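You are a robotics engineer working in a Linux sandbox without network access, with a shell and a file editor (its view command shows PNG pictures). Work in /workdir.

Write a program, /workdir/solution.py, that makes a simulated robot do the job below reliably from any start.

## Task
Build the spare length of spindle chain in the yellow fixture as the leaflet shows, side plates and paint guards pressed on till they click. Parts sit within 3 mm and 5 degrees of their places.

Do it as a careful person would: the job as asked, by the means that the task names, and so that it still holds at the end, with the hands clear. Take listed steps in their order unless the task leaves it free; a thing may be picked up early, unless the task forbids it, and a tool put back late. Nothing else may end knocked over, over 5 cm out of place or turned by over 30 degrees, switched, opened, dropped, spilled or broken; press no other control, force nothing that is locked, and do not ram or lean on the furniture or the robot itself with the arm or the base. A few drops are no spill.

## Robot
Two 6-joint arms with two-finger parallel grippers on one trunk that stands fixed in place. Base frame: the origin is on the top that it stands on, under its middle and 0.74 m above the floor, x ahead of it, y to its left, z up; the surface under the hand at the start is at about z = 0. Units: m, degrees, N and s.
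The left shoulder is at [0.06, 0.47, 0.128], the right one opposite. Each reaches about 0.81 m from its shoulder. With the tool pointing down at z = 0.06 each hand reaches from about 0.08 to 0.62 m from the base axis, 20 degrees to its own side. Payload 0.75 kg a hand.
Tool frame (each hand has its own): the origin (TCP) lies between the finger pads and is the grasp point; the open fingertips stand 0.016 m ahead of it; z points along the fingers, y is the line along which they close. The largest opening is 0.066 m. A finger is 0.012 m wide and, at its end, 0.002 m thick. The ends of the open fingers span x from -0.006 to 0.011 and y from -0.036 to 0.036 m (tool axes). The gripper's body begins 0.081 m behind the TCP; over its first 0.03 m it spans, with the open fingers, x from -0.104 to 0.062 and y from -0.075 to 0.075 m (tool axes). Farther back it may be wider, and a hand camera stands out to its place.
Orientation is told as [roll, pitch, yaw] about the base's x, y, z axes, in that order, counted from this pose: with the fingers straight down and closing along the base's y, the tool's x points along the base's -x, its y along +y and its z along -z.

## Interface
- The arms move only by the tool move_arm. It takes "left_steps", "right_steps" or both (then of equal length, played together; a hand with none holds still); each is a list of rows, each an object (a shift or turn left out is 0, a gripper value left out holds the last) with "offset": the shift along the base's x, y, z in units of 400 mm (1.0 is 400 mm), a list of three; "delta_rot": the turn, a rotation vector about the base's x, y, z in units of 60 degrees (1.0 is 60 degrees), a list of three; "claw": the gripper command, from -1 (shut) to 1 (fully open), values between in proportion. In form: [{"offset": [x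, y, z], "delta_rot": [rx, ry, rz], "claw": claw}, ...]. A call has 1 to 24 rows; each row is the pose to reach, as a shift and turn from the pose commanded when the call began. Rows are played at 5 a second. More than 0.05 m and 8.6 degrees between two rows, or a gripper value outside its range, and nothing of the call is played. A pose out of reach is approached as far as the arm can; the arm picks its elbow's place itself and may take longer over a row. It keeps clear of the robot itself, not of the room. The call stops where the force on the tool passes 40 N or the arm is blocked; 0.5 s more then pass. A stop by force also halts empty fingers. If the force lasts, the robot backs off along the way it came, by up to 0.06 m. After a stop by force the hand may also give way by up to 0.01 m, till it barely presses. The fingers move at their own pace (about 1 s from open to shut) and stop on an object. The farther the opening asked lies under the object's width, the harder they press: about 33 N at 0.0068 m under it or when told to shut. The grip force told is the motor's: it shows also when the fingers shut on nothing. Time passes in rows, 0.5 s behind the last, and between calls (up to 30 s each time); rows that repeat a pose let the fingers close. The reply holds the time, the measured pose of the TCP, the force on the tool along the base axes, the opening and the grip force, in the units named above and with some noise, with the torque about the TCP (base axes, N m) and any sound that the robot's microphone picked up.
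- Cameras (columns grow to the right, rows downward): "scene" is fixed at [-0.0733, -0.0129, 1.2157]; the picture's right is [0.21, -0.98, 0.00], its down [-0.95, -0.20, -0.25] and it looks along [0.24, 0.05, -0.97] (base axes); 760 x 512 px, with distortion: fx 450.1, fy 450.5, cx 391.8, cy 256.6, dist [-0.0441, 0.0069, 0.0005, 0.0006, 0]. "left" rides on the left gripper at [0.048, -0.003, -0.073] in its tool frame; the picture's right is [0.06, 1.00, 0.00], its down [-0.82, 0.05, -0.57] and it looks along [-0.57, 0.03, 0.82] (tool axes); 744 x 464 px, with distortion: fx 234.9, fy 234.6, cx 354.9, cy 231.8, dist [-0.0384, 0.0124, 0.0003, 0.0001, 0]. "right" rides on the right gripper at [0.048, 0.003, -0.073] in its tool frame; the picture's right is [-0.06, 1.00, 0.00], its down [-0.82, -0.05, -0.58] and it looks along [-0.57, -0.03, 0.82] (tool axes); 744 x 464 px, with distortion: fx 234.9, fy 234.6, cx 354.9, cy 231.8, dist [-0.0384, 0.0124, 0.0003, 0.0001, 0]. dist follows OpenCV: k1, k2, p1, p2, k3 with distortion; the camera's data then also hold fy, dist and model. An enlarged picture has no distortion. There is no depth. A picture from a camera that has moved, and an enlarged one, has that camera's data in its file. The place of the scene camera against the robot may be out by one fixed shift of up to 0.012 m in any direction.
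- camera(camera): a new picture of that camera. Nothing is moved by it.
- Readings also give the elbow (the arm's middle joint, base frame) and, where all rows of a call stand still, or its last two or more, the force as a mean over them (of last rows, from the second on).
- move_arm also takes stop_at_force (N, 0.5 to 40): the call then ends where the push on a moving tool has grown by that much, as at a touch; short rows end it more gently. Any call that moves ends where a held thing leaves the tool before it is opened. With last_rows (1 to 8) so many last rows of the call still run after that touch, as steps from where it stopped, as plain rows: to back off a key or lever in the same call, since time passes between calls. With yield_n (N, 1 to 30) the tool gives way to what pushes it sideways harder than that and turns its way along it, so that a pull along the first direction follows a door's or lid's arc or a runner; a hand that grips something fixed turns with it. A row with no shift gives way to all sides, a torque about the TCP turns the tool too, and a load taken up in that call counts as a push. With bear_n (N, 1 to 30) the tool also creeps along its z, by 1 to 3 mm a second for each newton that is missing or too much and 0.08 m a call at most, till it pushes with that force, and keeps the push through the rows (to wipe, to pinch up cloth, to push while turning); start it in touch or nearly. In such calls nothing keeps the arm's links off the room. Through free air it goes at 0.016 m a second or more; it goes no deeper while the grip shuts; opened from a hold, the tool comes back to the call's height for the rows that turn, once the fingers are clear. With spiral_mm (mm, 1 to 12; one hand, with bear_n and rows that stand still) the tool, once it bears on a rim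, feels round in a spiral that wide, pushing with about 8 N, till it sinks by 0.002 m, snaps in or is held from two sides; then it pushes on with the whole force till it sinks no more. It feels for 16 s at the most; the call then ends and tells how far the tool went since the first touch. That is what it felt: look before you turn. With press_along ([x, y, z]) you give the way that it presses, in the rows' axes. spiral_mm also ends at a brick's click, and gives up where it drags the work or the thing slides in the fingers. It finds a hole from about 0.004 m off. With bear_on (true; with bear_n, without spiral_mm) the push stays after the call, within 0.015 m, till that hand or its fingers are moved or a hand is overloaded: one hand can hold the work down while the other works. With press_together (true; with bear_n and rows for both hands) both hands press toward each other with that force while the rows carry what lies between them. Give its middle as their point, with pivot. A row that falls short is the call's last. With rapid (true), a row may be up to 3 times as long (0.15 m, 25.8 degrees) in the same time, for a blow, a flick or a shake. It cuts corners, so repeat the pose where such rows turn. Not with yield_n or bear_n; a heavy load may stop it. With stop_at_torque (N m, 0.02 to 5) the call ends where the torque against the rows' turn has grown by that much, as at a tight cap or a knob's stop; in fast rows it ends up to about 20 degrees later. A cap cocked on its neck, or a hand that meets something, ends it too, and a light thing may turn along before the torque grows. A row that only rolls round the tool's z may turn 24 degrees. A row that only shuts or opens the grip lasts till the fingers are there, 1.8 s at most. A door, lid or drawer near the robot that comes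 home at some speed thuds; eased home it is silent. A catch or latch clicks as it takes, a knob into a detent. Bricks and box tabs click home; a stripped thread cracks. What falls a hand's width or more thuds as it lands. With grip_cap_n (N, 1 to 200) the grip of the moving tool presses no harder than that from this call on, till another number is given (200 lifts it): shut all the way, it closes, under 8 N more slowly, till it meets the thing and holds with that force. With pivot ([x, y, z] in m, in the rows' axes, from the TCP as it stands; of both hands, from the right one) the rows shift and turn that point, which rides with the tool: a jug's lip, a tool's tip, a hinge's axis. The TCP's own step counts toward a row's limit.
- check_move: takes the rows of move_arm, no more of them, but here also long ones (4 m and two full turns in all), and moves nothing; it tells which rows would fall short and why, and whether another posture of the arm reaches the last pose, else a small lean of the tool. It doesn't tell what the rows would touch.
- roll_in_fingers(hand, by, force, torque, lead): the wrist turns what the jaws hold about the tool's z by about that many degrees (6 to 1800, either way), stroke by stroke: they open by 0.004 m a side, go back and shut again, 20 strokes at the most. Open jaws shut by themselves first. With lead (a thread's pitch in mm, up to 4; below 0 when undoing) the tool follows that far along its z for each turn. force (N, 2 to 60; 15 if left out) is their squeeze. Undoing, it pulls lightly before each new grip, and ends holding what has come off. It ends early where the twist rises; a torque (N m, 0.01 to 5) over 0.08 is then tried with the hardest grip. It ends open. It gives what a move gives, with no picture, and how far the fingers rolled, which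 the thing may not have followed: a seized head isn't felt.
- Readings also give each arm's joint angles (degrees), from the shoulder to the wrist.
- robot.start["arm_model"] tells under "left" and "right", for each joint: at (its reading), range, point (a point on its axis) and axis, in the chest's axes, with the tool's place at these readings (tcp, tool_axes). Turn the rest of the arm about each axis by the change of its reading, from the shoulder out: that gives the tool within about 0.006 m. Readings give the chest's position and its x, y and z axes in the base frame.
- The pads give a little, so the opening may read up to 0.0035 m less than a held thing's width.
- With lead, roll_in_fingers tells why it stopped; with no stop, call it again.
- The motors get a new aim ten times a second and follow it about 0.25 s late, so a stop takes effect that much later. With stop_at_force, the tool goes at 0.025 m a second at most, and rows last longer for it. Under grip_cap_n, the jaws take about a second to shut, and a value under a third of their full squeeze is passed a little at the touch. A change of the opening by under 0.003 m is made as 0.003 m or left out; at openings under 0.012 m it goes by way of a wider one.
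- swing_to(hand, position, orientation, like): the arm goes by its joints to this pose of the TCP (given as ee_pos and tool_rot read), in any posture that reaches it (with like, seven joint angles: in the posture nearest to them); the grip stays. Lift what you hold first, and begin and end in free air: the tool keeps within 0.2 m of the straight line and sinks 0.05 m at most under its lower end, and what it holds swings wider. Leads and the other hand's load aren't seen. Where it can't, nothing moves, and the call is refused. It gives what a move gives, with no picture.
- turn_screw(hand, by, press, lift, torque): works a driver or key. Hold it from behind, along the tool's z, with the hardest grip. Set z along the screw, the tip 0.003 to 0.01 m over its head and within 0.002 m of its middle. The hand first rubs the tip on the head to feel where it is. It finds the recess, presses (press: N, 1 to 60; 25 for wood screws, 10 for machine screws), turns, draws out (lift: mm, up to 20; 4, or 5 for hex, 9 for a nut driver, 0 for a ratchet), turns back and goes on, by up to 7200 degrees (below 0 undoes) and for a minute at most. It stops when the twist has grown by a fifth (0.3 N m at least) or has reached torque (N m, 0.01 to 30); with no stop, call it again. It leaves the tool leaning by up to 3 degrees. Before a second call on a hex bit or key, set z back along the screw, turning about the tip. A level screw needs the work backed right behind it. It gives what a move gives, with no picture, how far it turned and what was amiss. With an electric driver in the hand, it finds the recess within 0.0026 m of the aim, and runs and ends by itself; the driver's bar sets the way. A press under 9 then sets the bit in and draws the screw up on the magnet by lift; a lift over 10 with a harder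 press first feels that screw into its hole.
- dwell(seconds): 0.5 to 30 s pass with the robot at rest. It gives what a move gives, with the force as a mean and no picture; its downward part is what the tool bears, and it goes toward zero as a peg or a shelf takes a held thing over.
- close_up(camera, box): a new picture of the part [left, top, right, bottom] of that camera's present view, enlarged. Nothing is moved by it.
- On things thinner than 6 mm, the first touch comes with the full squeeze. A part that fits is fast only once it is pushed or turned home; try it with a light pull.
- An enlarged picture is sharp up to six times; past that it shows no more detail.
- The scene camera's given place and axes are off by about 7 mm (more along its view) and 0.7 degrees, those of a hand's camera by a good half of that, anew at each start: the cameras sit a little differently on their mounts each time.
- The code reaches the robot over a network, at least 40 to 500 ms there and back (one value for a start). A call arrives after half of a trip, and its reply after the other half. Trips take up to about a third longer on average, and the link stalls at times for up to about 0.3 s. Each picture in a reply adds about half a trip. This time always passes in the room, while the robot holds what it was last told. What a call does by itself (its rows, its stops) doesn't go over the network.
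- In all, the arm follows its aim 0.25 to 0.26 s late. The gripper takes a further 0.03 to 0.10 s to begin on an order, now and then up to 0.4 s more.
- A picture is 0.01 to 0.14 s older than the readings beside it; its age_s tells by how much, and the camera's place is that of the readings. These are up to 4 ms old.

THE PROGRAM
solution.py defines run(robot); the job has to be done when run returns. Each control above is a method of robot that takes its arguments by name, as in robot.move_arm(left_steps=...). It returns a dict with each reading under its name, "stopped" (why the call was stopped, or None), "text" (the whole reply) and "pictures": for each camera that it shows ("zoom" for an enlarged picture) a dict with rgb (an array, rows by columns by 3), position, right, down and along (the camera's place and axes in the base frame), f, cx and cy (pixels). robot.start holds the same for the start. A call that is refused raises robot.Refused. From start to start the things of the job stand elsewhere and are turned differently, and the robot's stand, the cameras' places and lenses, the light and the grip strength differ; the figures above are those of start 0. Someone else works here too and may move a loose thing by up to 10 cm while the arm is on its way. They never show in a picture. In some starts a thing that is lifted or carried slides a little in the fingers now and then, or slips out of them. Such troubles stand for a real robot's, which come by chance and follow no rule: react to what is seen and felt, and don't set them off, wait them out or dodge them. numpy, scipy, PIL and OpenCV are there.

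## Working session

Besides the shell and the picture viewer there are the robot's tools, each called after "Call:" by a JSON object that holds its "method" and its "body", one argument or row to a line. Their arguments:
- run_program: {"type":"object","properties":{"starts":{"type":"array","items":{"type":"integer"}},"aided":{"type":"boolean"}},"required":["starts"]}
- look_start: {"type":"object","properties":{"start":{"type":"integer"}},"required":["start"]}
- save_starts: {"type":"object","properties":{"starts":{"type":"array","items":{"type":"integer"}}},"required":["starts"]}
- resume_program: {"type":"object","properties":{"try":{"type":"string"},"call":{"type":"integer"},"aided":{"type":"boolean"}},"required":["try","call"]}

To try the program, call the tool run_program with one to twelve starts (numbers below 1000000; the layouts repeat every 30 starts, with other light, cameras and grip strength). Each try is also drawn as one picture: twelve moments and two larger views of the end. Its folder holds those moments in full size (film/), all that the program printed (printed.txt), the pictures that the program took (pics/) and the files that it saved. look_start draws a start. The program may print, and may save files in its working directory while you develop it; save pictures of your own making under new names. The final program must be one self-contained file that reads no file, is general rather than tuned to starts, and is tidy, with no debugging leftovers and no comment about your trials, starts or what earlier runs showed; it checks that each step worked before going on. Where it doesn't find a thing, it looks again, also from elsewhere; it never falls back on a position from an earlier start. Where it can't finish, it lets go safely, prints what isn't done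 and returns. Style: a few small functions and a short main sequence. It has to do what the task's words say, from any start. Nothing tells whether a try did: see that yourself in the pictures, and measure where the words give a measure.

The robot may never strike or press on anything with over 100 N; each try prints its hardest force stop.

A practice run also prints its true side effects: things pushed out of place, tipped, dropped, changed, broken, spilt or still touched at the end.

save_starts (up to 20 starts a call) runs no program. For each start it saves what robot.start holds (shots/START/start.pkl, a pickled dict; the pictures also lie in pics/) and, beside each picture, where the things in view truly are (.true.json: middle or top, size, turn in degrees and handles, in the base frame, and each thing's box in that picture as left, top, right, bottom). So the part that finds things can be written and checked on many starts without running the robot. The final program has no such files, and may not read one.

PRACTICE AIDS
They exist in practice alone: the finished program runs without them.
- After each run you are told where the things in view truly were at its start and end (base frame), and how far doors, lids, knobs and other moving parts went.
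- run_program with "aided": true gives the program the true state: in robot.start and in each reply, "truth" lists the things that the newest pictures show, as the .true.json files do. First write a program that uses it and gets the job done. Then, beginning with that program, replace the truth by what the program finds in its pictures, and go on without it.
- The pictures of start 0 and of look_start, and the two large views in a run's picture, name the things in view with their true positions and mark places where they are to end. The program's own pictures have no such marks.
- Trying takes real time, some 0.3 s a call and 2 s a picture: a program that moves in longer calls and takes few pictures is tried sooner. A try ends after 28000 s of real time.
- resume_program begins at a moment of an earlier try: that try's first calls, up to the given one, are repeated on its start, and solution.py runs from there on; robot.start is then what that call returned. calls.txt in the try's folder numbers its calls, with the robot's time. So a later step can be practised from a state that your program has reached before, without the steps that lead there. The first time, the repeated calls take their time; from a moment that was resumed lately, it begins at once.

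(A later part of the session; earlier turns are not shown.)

```bash
cd /workdir && cat src/h_take.py src/j_main.py
```

```text
from g_find import *
# ---------------------------------------------------------------- taking a part

AWKWARD = 6.0
IN_FINGERS = np.array([2 * MM, 0.7 * MM, 2 * MM, 0.03, 0.06, 0.03])


def efforts(cell, hand, thing, poses, tool, gap):
    """How awkward, tight and blind it is to bring the tool down on a thing at each of the poses; infinite where it can't be done.

    Also returns, for each pose, the one that looks alike and is the easiest."""
    options = np.array(poses)[:, None] @ thing.kind.turns
    tools, heights = options @ tool, np.array([0, 0.012, 0.03, thing.kind.rise])
    level = (abs(tools[..., 2, 1]) < (0.135 if len(thing.kind.turns) > 4 else 0.5)) & (tools[..., 2, 2] < 0.1)
    costs, least, best = np.full(level.shape, np.inf), np.full(len(poses), np.inf), options[:, 0].copy()
    costs[level] = strain(joints_for(hand.shoulder, raised(tools[level], heights[:, None]))).max(0) + 6 * abs(tools[level][:, 2, 1])
    if np.isfinite(costs).any():
        obstacles = cell.obstacles(hand, thing, arms=False)
        for i, k in zip(*np.unravel_index(costs.argsort(None), costs.shape)):
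            if costs[i, k] + 0.1 < least[i]:
                room = clearance(hand, obstacles, joints_for(hand.shoulder, raised(tools[i, k], heights)), gap).min()
                cost = costs[i, k] + 3 * np.exp(-room / (3 * MM)) + 1.5 * hidden(hand, obstacles, tools[i, k], options[i, k, :3, 3])
                if cost < least[i] and room > (0.5 - cell.doubt) * MM:
                    least[i], best[i] = cost, options[i, k]
    return least, best


class Plan:
    """Which hand takes a thing with which hold, and the poses of the thing at the start and at the goal."""

    def __init__(self, cost=np.inf, thing=None, hand=None, hold=None, start=None, goal=None):
        self.cost, self.thing, self.hand, self.hold, self.start, self.goal = cost, thing, hand, hold, start, goal


def best_plan(cell, things, goals, holds, onward=0.0):
    """The easiest way to bring one of the things to one of the goals; onward adds a cost for each goal."""
    best = Plan()
    for hold, hand, thing in product(sorted(holds, key=lambda hold: hold.cost), cell.hands, things):
        liking = hold.cost + cell.doubt * RANDOM.uniform(-0.5, 0.5)
        if liking + np.min(onward) < best.cost:
            (taking,), (start,) = efforts(cell, hand, thing, [thing.pose], hold.tool, hold.opening)
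            if liking + taking + np.min(onward) < best.cost:
                setting, ends = efforts(cell, hand, thing, goals, hold.tool, hold.opening)
                costs = liking + taking + setting + onward
                if costs.min() < best.cost:
                    best = Plan(costs.min(), thing, hand, hold, start, ends[costs.argmin()])
    return best


def free_places(cell, thing, rests, count=120):
    """Poses chosen by chance in which the thing could rest on the table, clear of all else."""
    places = RANDOM.uniform((0.08, cell.border + 0.04, 0), (0.45, 0.4, 0), (10 * count, 3))
    poses = pose(places, np.outer(RANDOM.uniform(-np.pi, np.pi, len(places)), Z)) @ np.array(rests)[RANDOM.integers(len(rests), size=len(places))]
    balls, ground = balls_of(thing.kind, np.eye(4)), Obstacles(cell.standing([thing]))
    rooms = np.array([ground.room(np.c_[apply(T, balls[:, :3]), balls[:, 3]]) for T in poses])
    return poses[rooms > min(0.02, rooms.max() / 2)][:count]


def stopovers(cell, thing, places, goals, holds, onward=0.0):
    """The places from which a thing is the easiest to bring to one of the goals, and the cost of that."""
    ways = [(hold.cost + np.min(efforts(cell, hand, thing, goals, hold.tool, hold.opening)[0] + onward), hand, hold)
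            for hand, hold in product(cell.hands, holds)]
    costs = (cost + efforts(cell, hand, thing, places, hold.tool, hold.opening)[0]
             for cost, hand, hold in sorted(ways, key=lambda way: way[0]) if cost < np.inf)
    costs = np.min([np.full(len(places), np.inf), *islice((row for row in costs if row.min() < np.inf), 4)], axis=0)
    best = costs.argsort()[:25]
    return places[best], costs[best]


def find_detour(cell, later, thing, goals, limit):
    """A plan to lay a thing where it can be taken to one of the goals at a cost under the limit, once the cell is as it will be later.

    One that has fallen over may first have to be laid where it can be stood up."""
    kind, holds = thing.kind, thing.kind.holds + thing.kind.spare
    places = free_places(cell, thing, kind.rests[:1])
    places, costs = stopovers(later, thing, places, goals, [hold for hold in kind.holds if hold.sink or kind is not SIDE_PLATE])
    costs[costs >= limit] = np.inf
    plan = best_plan(cell, [thing], places, holds, costs)
    if plan.cost < costs.min() + 2 * AWKWARD or len(kind.rests) == 1 or costs.min() == np.inf:
        return plan
    places, costs = stopovers(cell, thing, free_places(cell, thing, kind.rests[1:]), places, holds, costs)
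    return min(plan, best_plan(cell, [thing], places, holds, costs + 2), key=lambda plan: plan.cost)


def around(kind, T, margin):
    return np.concatenate([apply(T, kind.points) + d * margin for d in (X, -X, Y, -Y)])


def spot(hand, thing, widely, spread, cover=()):
    """Sets the pose of a thing that should be near from a close picture, and tells whether it is there."""
    view = hand.look(around(thing.kind, thing.pose, (16 if widely else 5) * MM))
    T, score, _ = best_fit([view], thing.kind.solids, nearby(thing.pose, (9 if widely else 3) * MM), spread,
                           np.array((7, 4, 2, 1) if widely else (3, 1.5, 1)) * MM, cover, level_frame(thing.kind, thing.pose))
    note('spot', thing.kind.name, score, view=view, items=[(thing.kind, T)], step=six(inv(thing.pose) @ T))  #DEV
    thing.pose = T if score > 0.3 else thing.pose
    return score > 0.3


def take(cell, plan):
    """Looks at the thing from above and from close by, grips it and lifts it."""
    hand, thing, hold, kind = plan.hand, plan.thing, plan.hold, plan.thing.kind
    note('TAKE', kind.name, hand.side, (kind.holds + kind.spare).index(hold), plan.cost, thing.middle() * 1000, plan.goal[:3, 3] * 1000)  #DEV
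    thing.pose = plan.start
    cell.move(hand, raised(thing.pose @ hold.tool, kind.rise), hold.opening)
    for widely, heights in ((True, (kind.rise - 0.004, 0.012)), (False, (-hold.sink,))):
        if not spot(hand, thing, widely, [5 * MM, 5 * MM, 2 * MM, 0.01, 0.01, 0.1]):
            give_up(cell, plan, f'a {kind.name} is not where it was')
        for height in heights:
            hand.line(raised(thing.pose @ hold.tool, height), 0.012)
    hand.set_gap(0)
    note('gripped', hand.gap * 1000, miss=six(inv(thing.pose @ hold.tool) @ hand.tool()), F=hand.force())  #DEV
    if not hold.width - 4.5 * MM < hand.gap < hold.width + 2 * MM:
        hand.set_gap(hold.opening)
        give_up(cell, plan, f'the fingers missed a {kind.name}')
    hand.held, hand.in_hand = thing, inv(hand.tool()) @ thing.pose
    hand.in_hand[1, 3] -= apply(hand.in_hand, hold.contact)[1]
    cell.vacated.append((kind, thing.pose))
    hand.lift(kind.rise)
    note('lifted', hand.gap * 1000)  #DEV


def give_up(cell, plan, why):
    """Draws the open fingers back from a thing, which has to be found anew."""
    plan.hand.line(raised(plan.thing.pose @ plan.hold.tool, plan.thing.kind.rise), 0.012)
    cell.lose(plan.thing)
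    cell.vacated.append((plan.thing.kind, plan.thing.pose))
    raise Trouble(why)


def let_go(hand):
    thing, hand.held = hand.held, None
    thing.pose = hand.tool() @ hand.in_hand
    hand.set_gap(hand.gap + 9 * MM)
    hand.lift(thing.kind.rise)


def lay_down(cell, hand, goal, drop=0.0):
    """Lays what the hand holds on the table; where the fingers stand out below it, it is let go that much higher.

    A plate that is stood on its edge or end falls flat and has to be found anew."""
    thing = hand.held
    cell.move(hand, raised(goal, drop + thing.kind.rise) @ inv(hand.in_hand))
    find_in_fingers(hand, hand.look(around(thing.kind, hand.part(), 0.02)), (), True)
    hand.line(raised(goal, drop + 8 * MM) @ inv(hand.in_hand), 0.012)
    hand.line(raised(goal, drop - 2 * MM) @ inv(hand.in_hand), 0.004)
    note('laid', F=hand.force(), off=six(inv(goal) @ hand.part()))  #DEV
    let_go(hand)
    thing.pose = goal
    if thing.kind is SIDE_PLATE and goal[2, 2] < 0.9:
        cell.lose(thing)


def put_away(cell, hand):
    """Lays what the hand holds on the table wherever that is the easiest."""
    for drop in (0.0, 0.008, 0.02):
        places = raised(free_places(cell, hand.held, hand.held.kind.rests), drop)
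        costs, places = efforts(cell, hand, hand.held, places, inv(hand.in_hand), hand.gap + 9 * MM)
        if costs.min() < np.inf:
            return lay_down(cell, hand, raised(places[costs.argmin()], -drop), drop)
    raise Trouble(f'no place to lay a {hand.held.kind.name} down')


def threaded(cell, thing):
    """Whether a part may be on a pin or peg, or in a pocket."""
    holes = apply(inv(cell.fixture.pose) @ thing.pose, np.outer((0, *ENDS), MM * X))
    return abs(thing.pose[2, 2]) > 0.8 and (thing.kind in SPINDLES or (abs(holes[:, :2]) < (0.13, 5 * MM)).all(1).any())


def shoves(cell, thing, count=400):
    """Ways, chosen by chance, to push a part towards open ground: their costs and the poses of the shut fingers along them."""
    balls, ground = balls_of(thing.kind, thing.pose), Obstacles(cell.standing([thing]))
    for _ in range(count):
        way, point = unit(RANDOM.normal(size=3) * (1, 1, 0)), balls[RANDOM.integers(len(balls)), :3]
        rooms = ground.room(balls + np.outer(np.linspace(0, 0.03, 7), np.r_[way, 0])[:, None])
        if rooms.min() > rooms[0] - 1 * MM and not threaded(cell, thing):
            back = ((point - balls[:, :3]) @ way + balls[:, 3])[abs((point - balls[:, :3]) @ np.cross(way, Z)) < 9 * MM].max()
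            tips = point + np.outer(np.linspace(-back - 7 * MM, 0.03 - back, 8), way) + 2 * MM * Z
            tools = pose(tips) @ tool_pose(np.zeros(3), RANDOM.uniform(-180, 180), RANDOM.uniform(-25, 25)) @ pose(-16 * MM * Z)
            yield norm(np.cross(thing.middle() - point, way)) / 0.02 - 100 * min(rooms[-1], 0.025), tools


def nudge(cell, thing):
    """Pushes a part that can't be taken where it lies, if there is a way to; it has then to be found anew."""
    ways, obstacles = [], Obstacles(TOP + cell.standing([thing]))
    for (cost, tools), hand in product(shoves(cell, thing), cell.hands):
        q = joints_for(hand.shoulder, np.r_[tools, raised(tools[[0, -1]], 0.02), raised(tools[[0, -1]], 0.045)])
        if np.isfinite(strain(q)).all() and (room := clearance(hand, obstacles, q, 0).min()) > 0:
            ways.append((cost + strain(q).max() + 2 * np.exp(-room / (3 * MM)), hand, tools))
    if ways:
        cost, hand, tools = min(ways, key=lambda way: way[0])
        note('NUDGE', thing.kind.name, hand.side, cost, thing.middle() * 1000, (tools[-1] - tools[0])[:3, 3] * 1000)  #DEV
        cell.move(hand, raised(tools[0], 0.045), 0)
        hand.line(raised(tools[0], 6 * MM), 0.012)
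        for tool in tools[[0, -1]]:
            hand.line(raised(tool, -4 * MM), 0.005, stop_at_force=15)
            note('  pushed', miss=hand.miss(tool, np.zeros(3)) / MM, F=hand.force(), stop=bool(hand.reply['stopped']))  #DEV
        hand.lift(0.045)
    cell.lose(thing)


def find_in_fingers(hand, view, cover, widely):
    """Sets the pose of the held part in the fingers, in which it may have slid or turned."""
    if hand.gap < 2 * MM:
        raise Trouble(f'a {hand.held.kind.name} has slipped out of the fingers')
    tool, kind, tips = hand.tool(), hand.held.kind, hand.tool() @ pose(10 * MM * Z)
    guesses = [hand.part()]
    if widely:
        guesses += [raised(hand.part(), -drop * MM) for drop in range(7, 55 if kind in SPINDLES else 8, 9)]
        guesses += [tips @ pose(turn=turn * DEG * Y) @ inv(tips) @ hand.part() for turn in (-14, 14)]
    spread, reach = IN_FINGERS * (1 + widely), np.array((6, 3, 1.5, 1) if widely else (3, 1.5, 1)) * MM
    T, score, _ = best_fit([view], kind.solids, guesses, spread, reach, cover, inv(hand.part()) @ tips)
    note('  in fingers', score, six(inv(tool) @ T @ inv(hand.in_hand)), hand.gap * 1000)  #DEV
    if score > 0.28:
        hand.in_hand = inv(tool) @ T
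    elif not widely:
        find_in_fingers(hand, view, cover, True)
from i_set import *
# ---------------------------------------------------------------- the job


def foreseen(cell):
    """The cell as it will be when only the guards are left."""
    later = copy(cell)
    later.things = ([thing for thing in cell.things if thing.kind in (FIXTURE, GUARD, *STANDS) or thing.seat is not None]
                    + [Thing(step.kind, T) for step in LEAFLET_STEPS[:-1] for T in cell.seats(step)])
    return later


def move_aside(cell, later, things, goals, limit):
    """Lays one of the things where it is easier to take; tells whether there was a way to."""
    plan = min((find_detour(cell, later, thing, goals, limit) for thing in things), key=lambda plan: plan.cost, default=Plan())
    if plan.hand:
        take(cell, plan)
        lay_down(cell, plan.hand, plan.goal)
    return bool(plan.hand)


def free_a_guard(cell):
    """Moves a guard that the chain would box in; tells whether there was one."""
    later = foreseen(cell)
    boxed = [guard for guard in cell.all(GUARD) if best_plan(later, [guard], [guard.pose], GUARD.holds + GUARD.spare).cost > AWKWARD]
    return move_aside(cell, later, boxed, cell.seats(LEAFLET_STEPS[-1]), AWKWARD)


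def turn_over(cell, plate):
    """Takes a side plate off again and topples it onto its other face; tells whether there was a way to."""
    plan = best_plan(cell, [plate], free_places(cell, plate, ON_END), SIDE_PLATE.holds + SIDE_PLATE.spare)
    if plan.hand:
        plate.seat = None
        take(cell, plan)
        lay_down(cell, plan.hand, plan.goal)
    return bool(plan.hand)


def advance(cell, step):
    """Does the next thing that a step of the leaflet needs. A plate that will not click after a fall may be upside down."""
    for thing in cell.all(step.kind):
        if thing.seat is not None and thing.loose:
            suspect = step.kind is SIDE_PLATE and step.kind in cell.upset and cell.doubt >= 1
            return suspect and turn_over(cell, thing) or press(cell, thing)
    if step.kind in cell.missing() or not all(cell.all(kind) for kind in STANDS):
        survey(cell)
    things = cell.next_parts(step.kind)
    if not things:
        raise Trouble(f'a {step.kind.name} is not to be found')
    if step.kind is not GUARD and free_a_guard(cell):
        return
    for thing in things:
        tried = sum(kind is thing.kind and norm(apply(T, kind.middle) - thing.middle()) < 0.02 for kind, T in cell.vacated)
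        if tried % 3 == 2 and not threaded(cell, thing):
            cell.vacated.append((thing.kind, thing.pose))
            return nudge(cell, thing)
    plan = best_plan(cell, things, cell.seats(step), step.kind.holds)
    if plan.cost > AWKWARD and move_aside(cell, cell, things, cell.seats(step), plan.cost - 2):
        return
    if not plan.hand:
        nudge(cell, things[0])
        raise Trouble(f'no hand can bring a {step.kind.name} to its place')
    take(cell, plan)
    set_in(cell, plan.hand, step, plan.goal)


def recover(cell):
    """Lifts the hands clear, lays down what they still hold and takes them to their rests."""
    for hand in cell.hands:
        if hand.held:
            hand.set_gap(0)
            if hand.gap < 2 * MM:
                hand.held.pose = hand.part()
                cell.lose(hand.held)
                hand.held = None
        if clearance(hand, cell.obstacles(hand), hand.joints()[None], hand.gap)[0] < 0.02:
            hand.lift(0.04)
        if hand.held:
            put_away(cell, hand)
    for hand in cell.hands[::-1]:
        cell.rest(hand)


def persist(cell, done, action, tries=16):
    """Repeats an action till its work is done, recovering from what goes wrong; tells whether it was done."""
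    failed = False
    while tries > 0 and not done():
        dump(cell, 'cell%d.pkl' % cell.hands[0].robot.n)  #DEV
        try:
            if failed:
                recover(cell)
            failed = False
            action()
            cell.doubt = 0.0
        except (Trouble, ValueError, cell.hands[0].robot.Refused) as trouble:
            print('Trying again:', trouble)
            note('TROUBLE', trouble, '' if isinstance(trouble, Trouble) else traceback.format_exc())  #DEV
            failed, cell.doubt = True, min(cell.doubt + 0.5, 3)
        tries -= 1 if failed else 0.15
    return done()


def left_to_do(cell, step):
    return len(step.places) - sum(not thing.loose for thing in cell.all(step.kind))


def run(robot):
    robot = start(robot)  #DEV
    cell = Cell(robot)
    cell = resumed(robot) or cell  #DEV
    if persist(cell, lambda: cell.fixture, lambda: survey(cell), 1.5):
        for step in LEAFLET_STEPS:
            if not persist(cell, lambda: not left_to_do(cell, step), lambda: advance(cell, step)):
                break
    persist(cell, lambda: all(not hand.held and cell.resting(hand) for hand in cell.hands), lambda: recover(cell), 4)
    undone = [f'{left_to_do(cell, step)} x {step.kind.name}' for step in LEAFLET_STEPS if left_to_do(cell, step)]
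    print('Not done: ' + ', '.join(undone) if undone else 'The chain is built.')
```

```bash
cd /workdir && cat src/i_set.py dev/hooks.py dev/x13.py src/build.py
```

```text
from h_take import *
# ---------------------------------------------------------------- setting a part in

NEAR_SEAT = np.array([(-50, -32, 0), (50, 32, 0), (-50, 32, 0), (50, -32, 0)]) * MM
# One picture tells least about distance, so later attempts aim nearer and farther, in units of a step's aim.
AIMS_ALONG_VIEW = (0, 0, 1.5, -1.5, 3, -3, 0)
PUSHES = (7, 12, 17, 21, 25, 29, 33, 36, 39, 42, 46, 50)
TIPS = 16 * MM * Z


def built(cell, seat):
    """The solids of the fixture and of what sits in it, as seen from a seat."""
    things = [(FIXTURE, np.eye(4))] + [(thing.kind, thing.seat) for thing in cell.seated()]
    return [solid.at(inv(seat) @ T) for kind, T in things for solid in kind.solids]


def locate(cell, hand):
    """Learns more of the arm's errors from a wide picture of the fixture, and returns where that shows it."""
    view, cover = hand.look(), [(hand.held.kind.solids, hand.part())] if hand.held else []
    guesses = [cell.fixture.pose @ pose(along * X) for along in (0, -0.01, 0.01)]
    T, score, weight = best_fit([view], built(cell, np.eye(4)), guesses, [0.006] * 3 + [0.02] * 3, np.array([10, 5, 2.5]) * MM, cover)
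    before = hand.tool()  #DEV
    note('locate', score, view=view, items=[(built(cell, np.eye(4)), T)], step=(apply(cell.fixture.pose @ inv(T), before[:3, 3]) - before[:3, 3]) / MM)  #DEV
    if score < 0.4:
        return cell.fixture.pose
    seen = inv(view.camera()) @ T
    cell.sight(view, T, weight)
    cell.calibrate(2)
    note('  moved', (hand.tool() - before)[:3, 3] / MM)  #DEV
    return view.camera() @ seen


def find_seat(view, kind, solids, goal, cover):
    """Where a close view shows the seat that a wide one showed at the goal, which is trusted for distance and turn.

    A guard's seat is the tip of a spindle, which may lean."""
    ray = unit((goal - view.camera())[:3, 3])
    sight = pose(goal[:3, 3], unit(np.cross(Z, ray)) * np.arccos(ray[2]))
    spread = [2 * MM, 2 * MM, (0.15 if kind is PIN_LINK else 0.5) * MM] + [0.002] * 3
    goal, score, _ = fit([view], solids, goal, spread, np.array([6, 3, 1.5, 1]) * MM, cover, inv(goal) @ sight)
    if kind is GUARD:
        spindle = [solid.at(pose(-118 * MM * Z)) for solid in BLACK_SPINDLE.solids]
        tip, seen, _ = fit([view], spindle, goal, [2 * MM, 2 * MM, 0.5 * MM, 0.01, 0.01, 1e-4], np.array([8, 4, 2, 1]) * MM, cover)
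        note('  tip', seen, six(inv(goal) @ tip))  #DEV
        goal = pose(tip[:3, 3] - goal[:3, 3]) @ goal if seen > 0.45 else goal
    note('  seat', score)  #DEV
    return goal


def measure(hand, solids, goal, widely=False):
    """Finds the held part in the fingers and returns the pose of its seat, both from one picture."""
    kind = hand.held.kind
    view = hand.look(np.r_[around(kind, hand.part(), (6 + 8 * widely) * MM), apply(goal, NEAR_SEAT)])
    find_in_fingers(hand, view, [(solids, goal)], widely)
    seen = find_seat(view, kind, solids, goal, [(kind.solids, hand.part())])
    note('measure', view=view, items=[(kind, hand.part()), (solids, seen)], seat=six(inv(goal) @ seen), off=six(inv(seen) @ hand.part()))  #DEV
    return seen


def height(hand, goal):
    """How far the held part is above the goal, in mm."""
    return (hand.part() - goal)[2, 3] / MM


def fits_in(cell, hand, step, goal):
    """Whether the hand can bring what it holds down to the goal."""
    q = joints_for(hand.shoulder, raised(goal, np.array([0, step.entry + 6]) * MM) @ inv(hand.in_hand))
    return np.isfinite(strain(q)).all() and clearance(hand, cell.obstacles(hand), q, hand.gap).min() > -2 * MM


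def line_up(cell, hand, step, seat):
    """Carries the held part over the seat, or over another if it no longer fits in there; returns that seat and where it is seen."""
    for _ in range(3):
        cell.move(hand, raised(cell.fixture.pose @ seat, max(step.kind.rise, (step.entry + 25) * MM)) @ inv(hand.in_hand))
        place = locate(cell, hand) @ seat
        measure(hand, built(cell, seat), place, widely=True)
        if fits_in(cell, hand, step, cell.fixture.pose @ seat):
            return seat, place
        costs, goals = efforts(cell, hand, hand.held, cell.seats(step), inv(hand.in_hand), hand.gap + 9 * MM)
        note('OTHER SEAT', costs)  #DEV
        if costs.min() == np.inf:
            break
        seat = inv(cell.fixture.pose) @ goals[costs.argmin()]
    raise Trouble(f'a {step.kind.name} sits askew in the fingers')


def slide_down(hand, step, goal):
    """Lowers the part from just above its way in, gently at first."""
    hand.lift((step.entry - 7 - height(hand, goal)) * MM, 0.003)
    note('entered', off=six(inv(goal) @ hand.part()), F=hand.force())  #DEV
    if step.kind is PIN_LINK:
        if height(hand, goal) > 1.5:
            hand.feel_in()
            note('SPIRAL', off=six(inv(goal) @ hand.part()), F=hand.force())  #DEV
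    elif height(hand, goal) < step.entry - 3:
        hand.lift((-3 - height(hand, goal)) * MM, 0.005, stop_at_force=12)
        note('down', off=six(inv(goal) @ hand.part()), F=hand.force(), stop=bool(hand.reply['stopped']))  #DEV


def set_in(cell, hand, step, goal):
    """Carries the held part to its seat, lowers it in by sight and lets go."""
    thing, seat, hand.clicked = hand.held, inv(cell.fixture.pose) @ goal, False
    for along in AIMS_ALONG_VIEW:
        seat, place = line_up(cell, hand, step, seat)
        solids = built(cell, seat)
        hand.line(raised(place, (step.entry + 6) * MM) @ inv(hand.in_hand), 0.008)
        goal = measure(hand, solids, place)
        aside = along * step.aim * unit((goal - hand.camera(hand.read))[:3, 3] * (1, 1, 0)) + (step.entry + 2.5) * Z
        hand.settle(pose(aside * MM) @ goal @ inv(hand.in_hand), hand.in_hand[:3, 3], step.aim * MM)
        slide_down(hand, step, goal)
        goal = measure(hand, solids, place, widely=True)
        if height(hand, goal) < step.proud and norm((hand.part() - goal)[:2, 3]) < 4 * MM or hand.clicked:
            let_go(hand)
            return check_seated(cell, hand, thing, step, place, seat)
        note('RETRY')  #DEV
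        hand.lift((step.entry + 25 - height(hand, goal)) * MM, 0.006)
    raise Trouble(f'a {step.kind.name} does not go in')


def check_seated(cell, hand, thing, step, place, seat):
    """Makes sure that the part which was let go sits in its place."""
    kind, solids, view = thing.kind, built(cell, seat), hand.look(around(thing.kind, place, 0.03))
    goal = find_seat(view, kind, solids, place, [(kind.solids, place)])
    T, score, _ = fit([view], kind.solids, goal, [2 * MM] * 3 + [0.05] * 3, np.array([6, 3, 1.5, 1]) * MM, [(solids, goal)])
    if score < 0.4 and kind is not GUARD:
        T, score = fit_askew([view], kind, T, [(solids, goal)])
    off = inv(goal) @ T
    note('PLACED', kind.name, score, view=view, items=[(kind, T), (solids, goal)], off=six(off))  #DEV
    thing.pose = cell.fixture.pose @ seat @ off
    amiss = norm(off[:2, 3]) > 3 * MM or off[2, 3] > (3 + 3 * (kind is GUARD)) * MM or off[2, 2] < np.cos(step.lean * DEG)
    if not hand.clicked and (amiss if score > 0.3 else kind is not GUARD):
        if score < 0.4:
            cell.lose(thing)
        raise Trouble(f'a {kind.name} does not sit in its place')
    thing.pose, thing.seat, thing.loose = cell.fixture.pose @ seat, seat, kind.presses is not None and not hand.clicked


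def plan_press(cell, thing):
    """The hand, and its pose on the thing, that can press it with the least strain."""
    tools, ways = (thing.kind.turns[:, None] @ thing.kind.presses).reshape(-1, 4, 4), []
    for hand in cell.hands:
        q = joints_for(hand.shoulder, raised(thing.pose @ tools, np.array([[0], [0.02]])))
        costs = strain(q).max(0) + norm(bend(q[0], 30), axis=1) / (3 * DEG) + 8 * norm(tools[:, :2, 2], axis=1)
        costs += cell.doubt * RANDOM.uniform(0, 2, len(costs))
        ways += [(cost, hand, tool, q[:, k]) for k, (cost, tool) in enumerate(zip(costs, tools)) if cost < np.inf]
    for cost, hand, tool, q in sorted(ways, key=lambda way: way[0]):
        if clearance(hand, cell.obstacles(hand, thing, arms=False), q, 0).min() > 2.5 * MM:
            note('PRESS', thing.kind.name, hand.side, cost, q[0] / DEG, bend(q[0], 30) / DEG)  #DEV
            return hand, tool
    raise Trouble(f'no hand can press a {thing.kind.name}')


def push_till_click(hand, goal):
    """Pushes straight down from a touch at the goal, harder and harder, steering against any drift of the fingertips."""
    touch, q, aside = hand.aim, hand.joints(), np.zeros(3)

    def aims(forces, shifts):
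        return joints_for(hand.shoulder, pose(shifts) @ chain(hand.shoulder, touch + bend(q, forces))[-1])

    for force in PUSHES:
        hand.follow(aims([force - 2, force, force], aside), stop_at_force=40)
        miss = hand.miss(goal, TIPS)
        note('push', force, miss=miss / MM, aside=aside / MM, F=hand.force(), heard=hand.reply.get('heard'), stop=bool(hand.reply['stopped']))  #DEV
        if hand.clicked or hand.aim is None or norm(miss) > 0.016:
            break
        aside = aside - 0.5 * miss * (1, 1, 0)
    if hand.aim is not None:
        shares = np.array([0.6, 0.3, 0])
        hand.follow(aims(force * shares, np.outer(shares, aside)))


def press(cell, thing):
    """Presses a part down with the shut fingertips till it clicks."""
    hand, tool = plan_press(cell, thing)
    cell.move(hand, raised(thing.pose @ tool, 0.02), 0)
    locate(cell, hand)
    seen, others = Thing(thing.kind, thing.pose), [(other.kind.solids, other.pose) for other in cell.seated() if other is not thing]
    for widely, above in ((True, 8 * MM), (False, 2 * MM)):
        if not spot(hand, seen, widely, [3 * MM, 3 * MM, 2 * MM, 0.01, 0.01, 0.01], others) and widely:
            if cell.doubt > 0.5:
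                cell.lose(thing)
            raise Trouble(f'a {thing.kind.name} is not seen in its place')
        hand.line(raised(seen.pose @ tool, above), 0.008)
    hand.clicked = False
    hand.settle(raised(seen.pose @ tool, 2 * MM), TIPS, 1.2 * MM)
    hand.lift(-4 * MM, 0.003)
    push_till_click(hand, seen.pose @ tool)
    hand.lift(0.022)
    thing.loose = not hand.clicked
    if thing.loose:
        raise Trouble(f'a {thing.kind.name} has not clicked')
# ---- dev hooks
import pickle, time, sys, os, io, traceback
np.set_printoptions(linewidth=200,suppress=True,precision=2)
class Log:
    def __init__(s,robot,n=0):
        s._r=robot; s.start=robot.start; s.n=n; s.Refused=robot.Refused; s.t=robot.start['time']
        s._add('start',{},robot.start)
    def _add(s,name,kw,r):
        q={k:v for k,v in r.items() if k!='pictures'}; s.t=r.get('time',s.t)
        q['pictures']={c:{a:b for a,b in p.items() if a!='rgb'} for c,p in r.get('pictures',{}).items()}
        with open('log.pkl','ab') as f: pickle.dump((s.n,name,kw,q,time.time()),f)
    def __getattr__(s,name):
        f=getattr(s._r,name)
        def g(**kw):
            s.n+=1
            r=f(**kw); s._add(name,kw,r); return r
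        return g
KINDS={k.name:k for k in list(globals().values()) if isinstance(k,Kind)}
class _P(pickle.Pickler):
    def persistent_id(s,o):
        if isinstance(o,Kind): return ('kind',o.name)
        if isinstance(o,Log): return ('robot',)
        if isinstance(o,type) and o.__module__==__name__: return ('class',o.__name__)
    def reducer_override(s,o):
        if type(o).__module__==__name__ and not isinstance(o,type):
            d={k:v for k,v in o.__dict__.items() if k not in ('likeness','log','colour','reply','found')}
            return object.__new__,(type(o),),d
        return NotImplemented
def dump(obj,path,mode='wb'):
    with open(path,mode) as f: _P(f).dump(obj)
def undump(path,robot=None,many=False):
    class U(pickle.Unpickler):
        def persistent_load(s,p): return KINDS[p[1]] if p[0]=='kind' else robot if p[0]=='robot' else globals()[p[1]]
    out=[]
    with open(path,'rb') as f:
        while True:
            try: out.append(U(f).load())
            except EOFError: return out if many else out[0]
_look=Hand.look
def look(self,points=None):
    v=_look(self,points); v.n=self.robot.n; v.name='%03d_%s'%(v.n,self.side if points is None else 'zoom'); return v
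Hand.look=look
def six(T): return twist(T)/([MM]*3+[DEG]*3)
def fmt(a):
    if isinstance(a,np.ndarray): return '['+' '.join('%.1f'%x for x in a.ravel())+']'
    return '%.2f'%a if isinstance(a,(float,np.floating)) else str(a)
ROBOT=[None]
def note(*a,view=None,items=None,**k):
    r=ROBOT[0]
    if r is None: return
    with open('notes.txt','a') as f: print(r.n,'%.0fs'%r.t,*map(fmt,a),*[f'{x}={fmt(y)}' for x,y in k.items()],file=f)
    if view is not None:
        im=np.clip(view.colour/16-12,0,255); im=(255*(im/255)**.7).astype(np.uint8); eye=inv(view.camera())
        items=[(getattr(s,'solids',s),T) for s,T in items]
        for n,(solids,T) in enumerate(items):
            for p in outline(view,solids,eye@T,[(s,eye@t) for s,t in items[:n]],7)[1]:
                cv2.circle(im,tuple(np.round(p*16).astype(int)),14,[(255,0,0),(0,0,255),(255,0,255)][n%3],-1,cv2.LINE_AA,4)
        cv2.imwrite('o%04d.jpg'%view.n,im[...,::-1]); dump((view,[(s if len(s)<12 else None,T) for s,T in items]),'views.pkl','ab')
def start(robot):
    robot=ROBOT[0]=Log(robot); return robot
RESUME={}
def resumed(robot):
    if robot.start['time']<1: return None
    d,robot.n=RESUME[int(os.getcwd().split('start')[-1])]; cell=undump(f'/workdir/runs/{d}/cell{robot.n}.pkl',robot)
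    for h in cell.hands: h.note(robot.start)
    cell.doubt=0.0
    return cell
_run=run
def run(robot):
    try: _run(robot)
    except Exception as e:
        open('crash.txt','w').write(traceback.format_exc()); print('CRASH',repr(e)[:100])

# ---- practice: own forced drops at random moments, with full recovery
START = int(os.getcwd().split('start')[-1]) if 'start' in os.getcwd() else 0
LUCK = np.random.default_rng(START)
DROPS = {k: int(LUCK.integers(NEEDED[k])) for k in ([PIN_LINK, ROLLER_LINK][START % 2], SIDE_PLATE, [SILVER_SPINDLE, BLACK_SPINDLE, GUARD][START % 3])}
FLIP = [START % 6 == 0]
if FLIP[0]: del DROPS[SIDE_PLATE]
FUSE = [None]
_take, _send, _press = take, Hand.send, press
def take(cell, plan):
    kind = plan.thing.kind; FUSE[0] = None
    if kind in DROPS and sum(t.seat is not None for t in cell.all(kind)) == DROPS[kind] and plan.goal[2, 3] > 0.0115 and abs(plan.goal[0, 3] - cell.fixture.pose[0, 3]) < 0.02:
        FUSE[0] = int(LUCK.integers(5, 52))
    _take(cell, plan)
def send(self, rows, aim, **options):
    if self.held and FUSE[0] is not None and not options:
        FUSE[0] -= len(rows)
        if FUSE[0] < 0:
            k = len(rows) + FUSE[0]; FUSE[0] = None; del DROPS[self.held.kind]; gap = claw(self.gap + 6 * MM)
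            _send(self, rows[:k] + [{**r, **gap} for r in (rows[k:] + rows[-1:] * 3)[:3]][:24 - k], None)
            note('DROP', self.held.kind.name, apply(self.part(), self.held.kind.middle) * 1000)
            _send(self, [{'claw': -1}], None); self.reply = {**self.reply, 'stopped': 'dropped'}; return
    _send(self, rows, aim, **options)
Hand.send = send
def press(cell, thing):
    if FLIP[0] and thing.kind is SIDE_PLATE:
        FLIP[0] = False; note('FLIP', turn_over(cell, thing)); return
    _press(cell, thing)
import glob,re,sys
src=''
for f in sorted(glob.glob('/workdir/src/[a-z]_*.py')):
    t=re.sub(r'^from [a-z]_\w+ import \*\n','',open(f).read(),flags=re.M).strip('\n')
    if len(sys.argv)==1:
        t=re.sub(r'^.*#DEV.*\n?','',t,flags=re.M); t=re.sub(r'\n\n\n(?= )','\n\n',t); t=re.sub(r'\n{4,}','\n\n\n',t).strip('\n')
    src+=t+'\n\n\n'
src=src.rstrip('\n')+'\n'
if len(sys.argv)>1: src+='\n\n'+open('/workdir/dev/hooks.py').read()+(open(sys.argv[1]).read() if sys.argv[1]!='-' else '')
open('/workdir/solution.py','w').write(src); compile(src,'solution.py','exec'); print(src.count('\n'),'lines')
```

```bash
cd /workdir && cat dev/u.py dev/t75.py dev/t77.py dev/t78.py dev/ed.py dev/ev.sh; ls runs | tail -5; ls runs/025*/ | head -30
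```

```text
import sys; sys.path.insert(0,'/workdir/src')
import glob,pickle,json,time
import numpy as np,cv2
from PIL import Image
from tools import load,readlog,hcat
np.set_printoptions(linewidth=220,suppress=True,precision=2)
class Fake:
    def __init__(s,d):
        s.log=readlog(d); s.start=s.log[0][3]
def rgb(view): return np.clip(view.colour/16-12,0,255).astype(np.uint8)
def overlay(M,view,items,k=1,gain=1.0):
    im=cv2.resize(rgb(view),None,fx=k,fy=k,interpolation=cv2.INTER_CUBIC); eye=np.linalg.inv(view.camera())
    if gain!=1: im=(255*(im/255.)**(1/gain)).astype(np.uint8)
    for n,(solids,T) in enumerate(items):
        cover=[(s,eye@t) for j,(s,t) in enumerate(items) if j!=n]
        for p in M.outline(view,solids,eye@T,cover,spacing=5/k)[1]:
            cv2.circle(im,tuple(np.round(((p+.5)*k-.5)*16).astype(int)),9,[(255,0,0),(255,0,255),(0,0,255)][n%3],-1,cv2.LINE_AA,4)
    return im
def picfiles(d):
    ns=[l[0] for l in readlog(d) if l[1] in ('camera','close_up')]
    fs=sorted(glob.glob(d+'/pics/*.png'),key=lambda f:int(f.split('/')[-1].split('_')[0]))
    fs=fs[len(fs)-len(ns):]
    return dict(zip(ns,fs))
def restore(d,views):
    P=picfiles(d)
    for v in views:
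        v.colour=cv2.GaussianBlur(np.array(Image.open(P[v.n]).convert('RGB')).astype(np.uint16)*16,(0,0),0.7)+192
def truth(n):
    out={}
    for f in glob.glob(f'/workdir/shots/{n}/pics/*.true.json'):
        j=json.load(open(f)); j=j if isinstance(j,list) else j.get('things',j)
        for t in j: out[(t['name'],tuple(t['centre']))]=t
    return list(out.values())
def grid(ims,cols,w=None):
    if w: ims=[cv2.resize(i,(w,int(i.shape[0]*w/i.shape[1])),interpolation=cv2.INTER_AREA) for i in ims]
    h=max(i.shape[0] for i in ims); w=max(i.shape[1] for i in ims); W=np.zeros((h*((len(ims)+cols-1)//cols),w*cols,3),np.uint8)
    for k,i in enumerate(ims): W[k//cols*h:k//cols*h+i.shape[0],k%cols*w:k%cols*w+i.shape[1]]=i
    Image.fromarray(W).save('/workdir/pics/m.png')
def moves(M,d):
    """list of (n, side, aims[rows,6], read_before, read_after, reply, kw)"""
    out=[]; aim={}; read={}
    def rd(r,s): return M.joints_for(sh[s],M.pose(r[s+'_ee_pos'],M.Rotation.from_euler('xyz',r[s+'_tool_rot'],degrees=True).as_rotvec())@M.DOWN)
    sh={'left':np.array([.06,.47,.128]),'right':np.array([.06,-.47,.128])}
    for n,name,kw,r,_ in readlog(d):
        if name=='start':
            for s in sh: read[s]=rd(r,s)
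        if name=='swing_to':
            s=kw['hand']; aim[s]=M.pose(kw['position'],M.Rotation.from_euler('xyz',kw['orientation'],degrees=True).as_rotvec())@M.DOWN; read[s]=rd(r,s)
        if name=='move_arm':
            for s in sh:
                if s+'_steps' in kw:
                    Ts=[]
                    for row in kw[s+'_steps']:
                        T=M.pose(turn=np.array(row.get('delta_rot',[0,0,0]))*60*M.DEG)@aim[s]; T[:3,3]=aim[s][:3,3]+np.array(row.get('offset',[0,0,0]))*.4; Ts.append(T)
                    q=M.joints_for(sh[s],np.array([aim[s]]+Ts)); aim[s]=Ts[-1]; a=rd(r,s); out.append((n,s,q,read[s],a,r,kw)); read[s]=a
    return out
"""finder on run 025+: t75.py [-p] RUN:START:SURVEYCALL ..."""
import sys; sys.path.insert(0,'/workdir/dev')
from t59 import *
def load(a):
    r,s,n=a.split(':'); d=f'/workdir/runs/{r}_start{s}'; after,views=undump(f'{d}/survey{n}.pkl')
    cell=undump(f'{d}/cell{max(k for k in nums(d,"cell") if k<views[0].n)}.pkl'); cell.hands=after.hands; cell.upset=after.upset; cell.first_views=after.first_views; cell.vacated=after.vacated; cell.doubt=after.doubt
    for k,p in after.upset.items():
        if cell.free(k) and len(cell.all(k))==NEEDED[k]:
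            v=[T for kk,T in cell.vacated if kk is k]
            if v and (k is list(after.upset)[-1] or len(after.all(k))<NEEDED[k]): cell.things.remove(min(cell.free(k),key=lambda t:norm(t.pose-v[-1])))
    u.restore(d,views+cell.first_views); return d,cell,after,views,truth(d,views,after)
def sheet(views,cell,c,items,n=4):
    vs=sorted([v for v in views if v.shows(apply(inv(v.camera()),c[None]))[0]],key=lambda v:norm(v.camera()[:3,3]-c))[:n]; ims=[]
    for v in vs+vs[:n-len(vs)]:
        p=v.project(apply(inv(v.camera()),c[None]))[0]; ims.append(cv2.getRectSubPix(u.overlay(M,v,items,3,1.2),(280,220),tuple(float(x) for x in p*3)))
    return ims
if __name__=='__main__':
    import resource; ims=[]
    for a in [x for x in sys.argv[1:] if x[0]!='-']:
        d,cell,after,views,tr=load(a); t0=time.time(); take_stock(cell,views); b=judge(cell,tr)
        print(a,'%d views %.0fs %dMB'%(len(views),time.time()-t0,resource.getrusage(0).ru_maxrss/1024),'OK' if not b else b,flush=True)
        for kind in cell.upset:
            cs=[c for name,c,t in tr if name==kind.name and not any(norm(x.middle()-c)<.008 for x in cell.seated())]
            if not any(x.startswith(kind.name[:4]) for x in b): continue
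            c=max(cs,key=lambda c:min([norm(t.middle()-c) for t in cell.free(kind)]+[1])); top=[]
            for k,T,q in sorted([f for f in cell.found if f[0] is kind],key=lambda f:-f[2]):
                m=apply(T,k.middle)
                if all(norm(m-x)>.006 for x in top) and (len(top)<3 or len(top)<6 and norm(m-c)<.02) and not any(norm(m-t.middle())<.012 for t in cell.seated()):
                    top.append(m); print('     %.2f'%q,np.round(m*1000),'up%.2f'%T[2,2],np.round(FEATURES.get(T.tobytes(),[0]),2),'USED'*any(t.pose is T for t in cell.things),'claimed'*bool(claimed(cell,Thing(k,T))))
            if '-p' in sys.argv: ims+=sheet(views,cell,c,[(t.kind.solids,t.pose) for t in cell.free(kind)])
    if ims: u.grid(ims,4)
"""plate on the fixture: scores of guesses along ledges and seats"""
import sys; sys.path.insert(0,'/workdir/dev')
from t75 import *
PLAIN=[Solid(s.points/MM,CHROME) for s in SIDE_PLATE.solids[:3]]+[Solid(s.points/MM,GREY) for s in SIDE_PLATE.solids[3:]]
for a in sys.argv[1:]:
    d,cell,after,views,tr=load(a); kind=SIDE_PLATE; F=after.fixture.pose
    c,t=max([(c,t) for name,c,t in tr if name==kind.name],key=lambda x:min([norm(t.middle()-x[0]) for t in after.all(kind) if t.seat is not None or t.quality>.6]+[1]))
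    cover=[(x.kind.solids,x.pose) for x in [after.fixture]+after.seated()]; print(a,len(views),np.round(apply(inv(F),c)*1000)); t0=time.time()
    G=[F@pose((u*MM,v*MM,12*MM)) for u in range(-120,121,10) for v in(-22,22)]+[raised(T,h*MM) for T in after.seats(LEAFLET_STEPS[2]) for h in(0,12,25)]
    for name,solids,cov in(('bare',kind.solids,()),('cover',kind.solids,cover),('plain',PLAIN,cover)):
        R=[]
        for T in G:
            good=good_views(views,kind,T)[:6]; T,s,_=fit(good,solids,T,LEVEL,np.array([7,4,2])*MM,cov,level_frame(kind,T)); R.append((s,agreement(good,kind,T,cov),norm(apply(T,kind.middle)-c)<.007,np.round(apply(inv(F)@T,kind.middle)*1000).astype(int)))
        for ok in(1,0):
            r=max([r for r in R if r[2]==ok],key=lambda r:r[0],default=None); print('    ',name,'true ' if ok else 'false',r and 'e%.2f a%.2f %s'%(r[0],r[1],r[3]),end='')
        print('  %.0fs'%(time.time()-t0),flush=True)
"""single close view tumble search"""
import sys; sys.path.insert(0,'/workdir/dev')
from t75 import *
import re
PLAIN=[Solid(s.points/MM,CHROME) for s in SIDE_PLATE.solids[:3]]+[Solid(s.points/MM,GREY) for s in SIDE_PLATE.solids[3:]]
def close_case(a):
    r,s,n,k=a.split(':'); d=f'/workdir/runs/{r}_start{s}'; n=int(n); kind=next(x for x in NEEDED if x.name.startswith(k))
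    view,items=next(x for x in undump(f'{d}/views.pkl',many=True) if x[0].n==n); u.restore(d,[view])
    m=max(k for k in nums(d,'survey') if k<n); cell,views=undump(f'{d}/survey{m}.pkl'); T=items[0][1]
    c,t=min([(c,t) for name,c,t in truth(d,views,cell) if name==kind.name],key=lambda x:norm(x[0]-apply(T,kind.middle)))
    cell.things=[x for x in cell.things if x.kind is not kind or norm(x.middle()-c)>.03]
    return cell,view,kind,c,t,T
def drops(cell,kind,place,count,sigma):
    ground, balls, heights = Obstacles(TOP + cell.standing()), balls_of(kind, np.eye(4)), np.arange(-20, 60, 2) * MM
    for _ in range(count):
        rest = kind.rests[RANDOM.integers(len(kind.rests))]
        T = (pose(place + RANDOM.normal(0, sigma, 3) * (1, 1, 0), RANDOM.uniform(-np.pi, np.pi) * Z)
             @ pose(turn=RANDOM.normal(size=3) * RANDOM.choice([0, 0.3, 2])) @ pose(-apply(rest, kind.middle)) @ rest)
        rooms = ground.room(np.c_[apply(T, balls[:, :3]), balls[:, 3]] + heights[:, None, None] * (0, 0, 1, 0))
        yield raised(T, heights[(rooms > -2 * MM).argmax()])
if __name__=='__main__':
  ims=[]
  for a in sys.argv[1:]:
    cell,view,kind,c,t,T0=close_case(a); t0=time.time(); place=c+np.array([.007,-.007,0]); ground=Obstacles(TOP+cell.standing())
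    cover=[(x.kind.solids,x.pose) for x in cell.things if x.kind is not LEAFLET and Obstacles([(x.pose,x.kind.boxes)]).distance(place[None])[0]<.05]
    print(a,np.round(c*1000),t['tilt'])
    for name,solids in (('own',kind.solids),)+(('plain',PLAIN),)*(kind is SIDE_PLATE):
        F=[fit([view],solids,T,[8*MM,8*MM,4*MM,.2,.2,.3],np.array([12,7,3])*MM,(),level_frame(kind,T)) for T in drops(cell,kind,place,300,.01)]
        for cname,cov in(('bare',()),('cover',cover)):
            R=[]
            for T,_,_ in sorted(F,key=lambda f:-f[1])[:20]:
                for reach in((5,3,1.5),(2,1)): T,s,_=fit([view],solids,T,[5*MM]*3+[.15]*3,np.array(reach)*MM,cov,pose(kind.middle))
                R.append((s,T,(apply(T,kind.middle)-c)*1000,ground.room(balls_of(kind,T))*1000))
            R.sort(key=lambda r:-r[0]); b=R[0]; f=next((r for r in R if norm(r[2]-b[2])>10),None)
            print('    ',name,cname,'best %.2f'%b[0],np.round(b[2]),'tilt %.0f room %.1f'%(np.degrees(np.arccos(b[1][2,2])),b[3]),'hits',sum(norm(r[2]-b[2])<4 for r in R),'other',f and '%.2f'%f[0],'%.0fs'%(time.time()-t0),flush=True)
def sub(f,a,b):
    f='/workdir/src/'+f; s=open(f).read(); assert s.count(a)==1,(f,a,s.count(a)); open(f,'w').write(s.replace(a,b))
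#!/bin/bash
# events of a try: ev.sh RUN START [from call] [to call]
awk -v a=${3:-0} -v b=${4:-99999} '$1>=a && $1<=b' /workdir/runs/$1_start$2/notes.txt | grep -E " (TAKE|DROP|FLIP|NUDGE|TROUBLE|PRESS|stock|gripped|laid) |PLACED|pushed" | python3 -c "
import sys,re
for l in sys.stdin:
    if ' stock ' in l:
        h,x=l.split(' stock '); x=eval(x); l=h+' stock '+' '.join('%s(%d,%d,%d q%.2f)'%t for t in x if t[0] in '${5:-sid}'.split(','))
    print(re.sub(r'\.\d(?=[ \]])','',l.strip())[:150])"
025_start127
025_start128
025_start129
025_start130
025_start131
runs/025_start120/:
calls.txt
cell0.pkl
cell110.pkl
cell132.pkl
cell156.pkl
cell177.pkl
cell199.pkl
cell220.pkl
cell236.pkl
cell257.pkl
cell27.pkl
cell278.pkl
cell293.pkl
cell337.pkl
cell355.pkl
cell38.pkl
cell391.pkl
cell406.pkl
cell421.pkl
cell443.pkl
cell462.pkl
cell485.pkl
cell503.pkl
cell547.pkl
cell560.pkl
cell576.pkl
cell579.pkl
film
film.png
```

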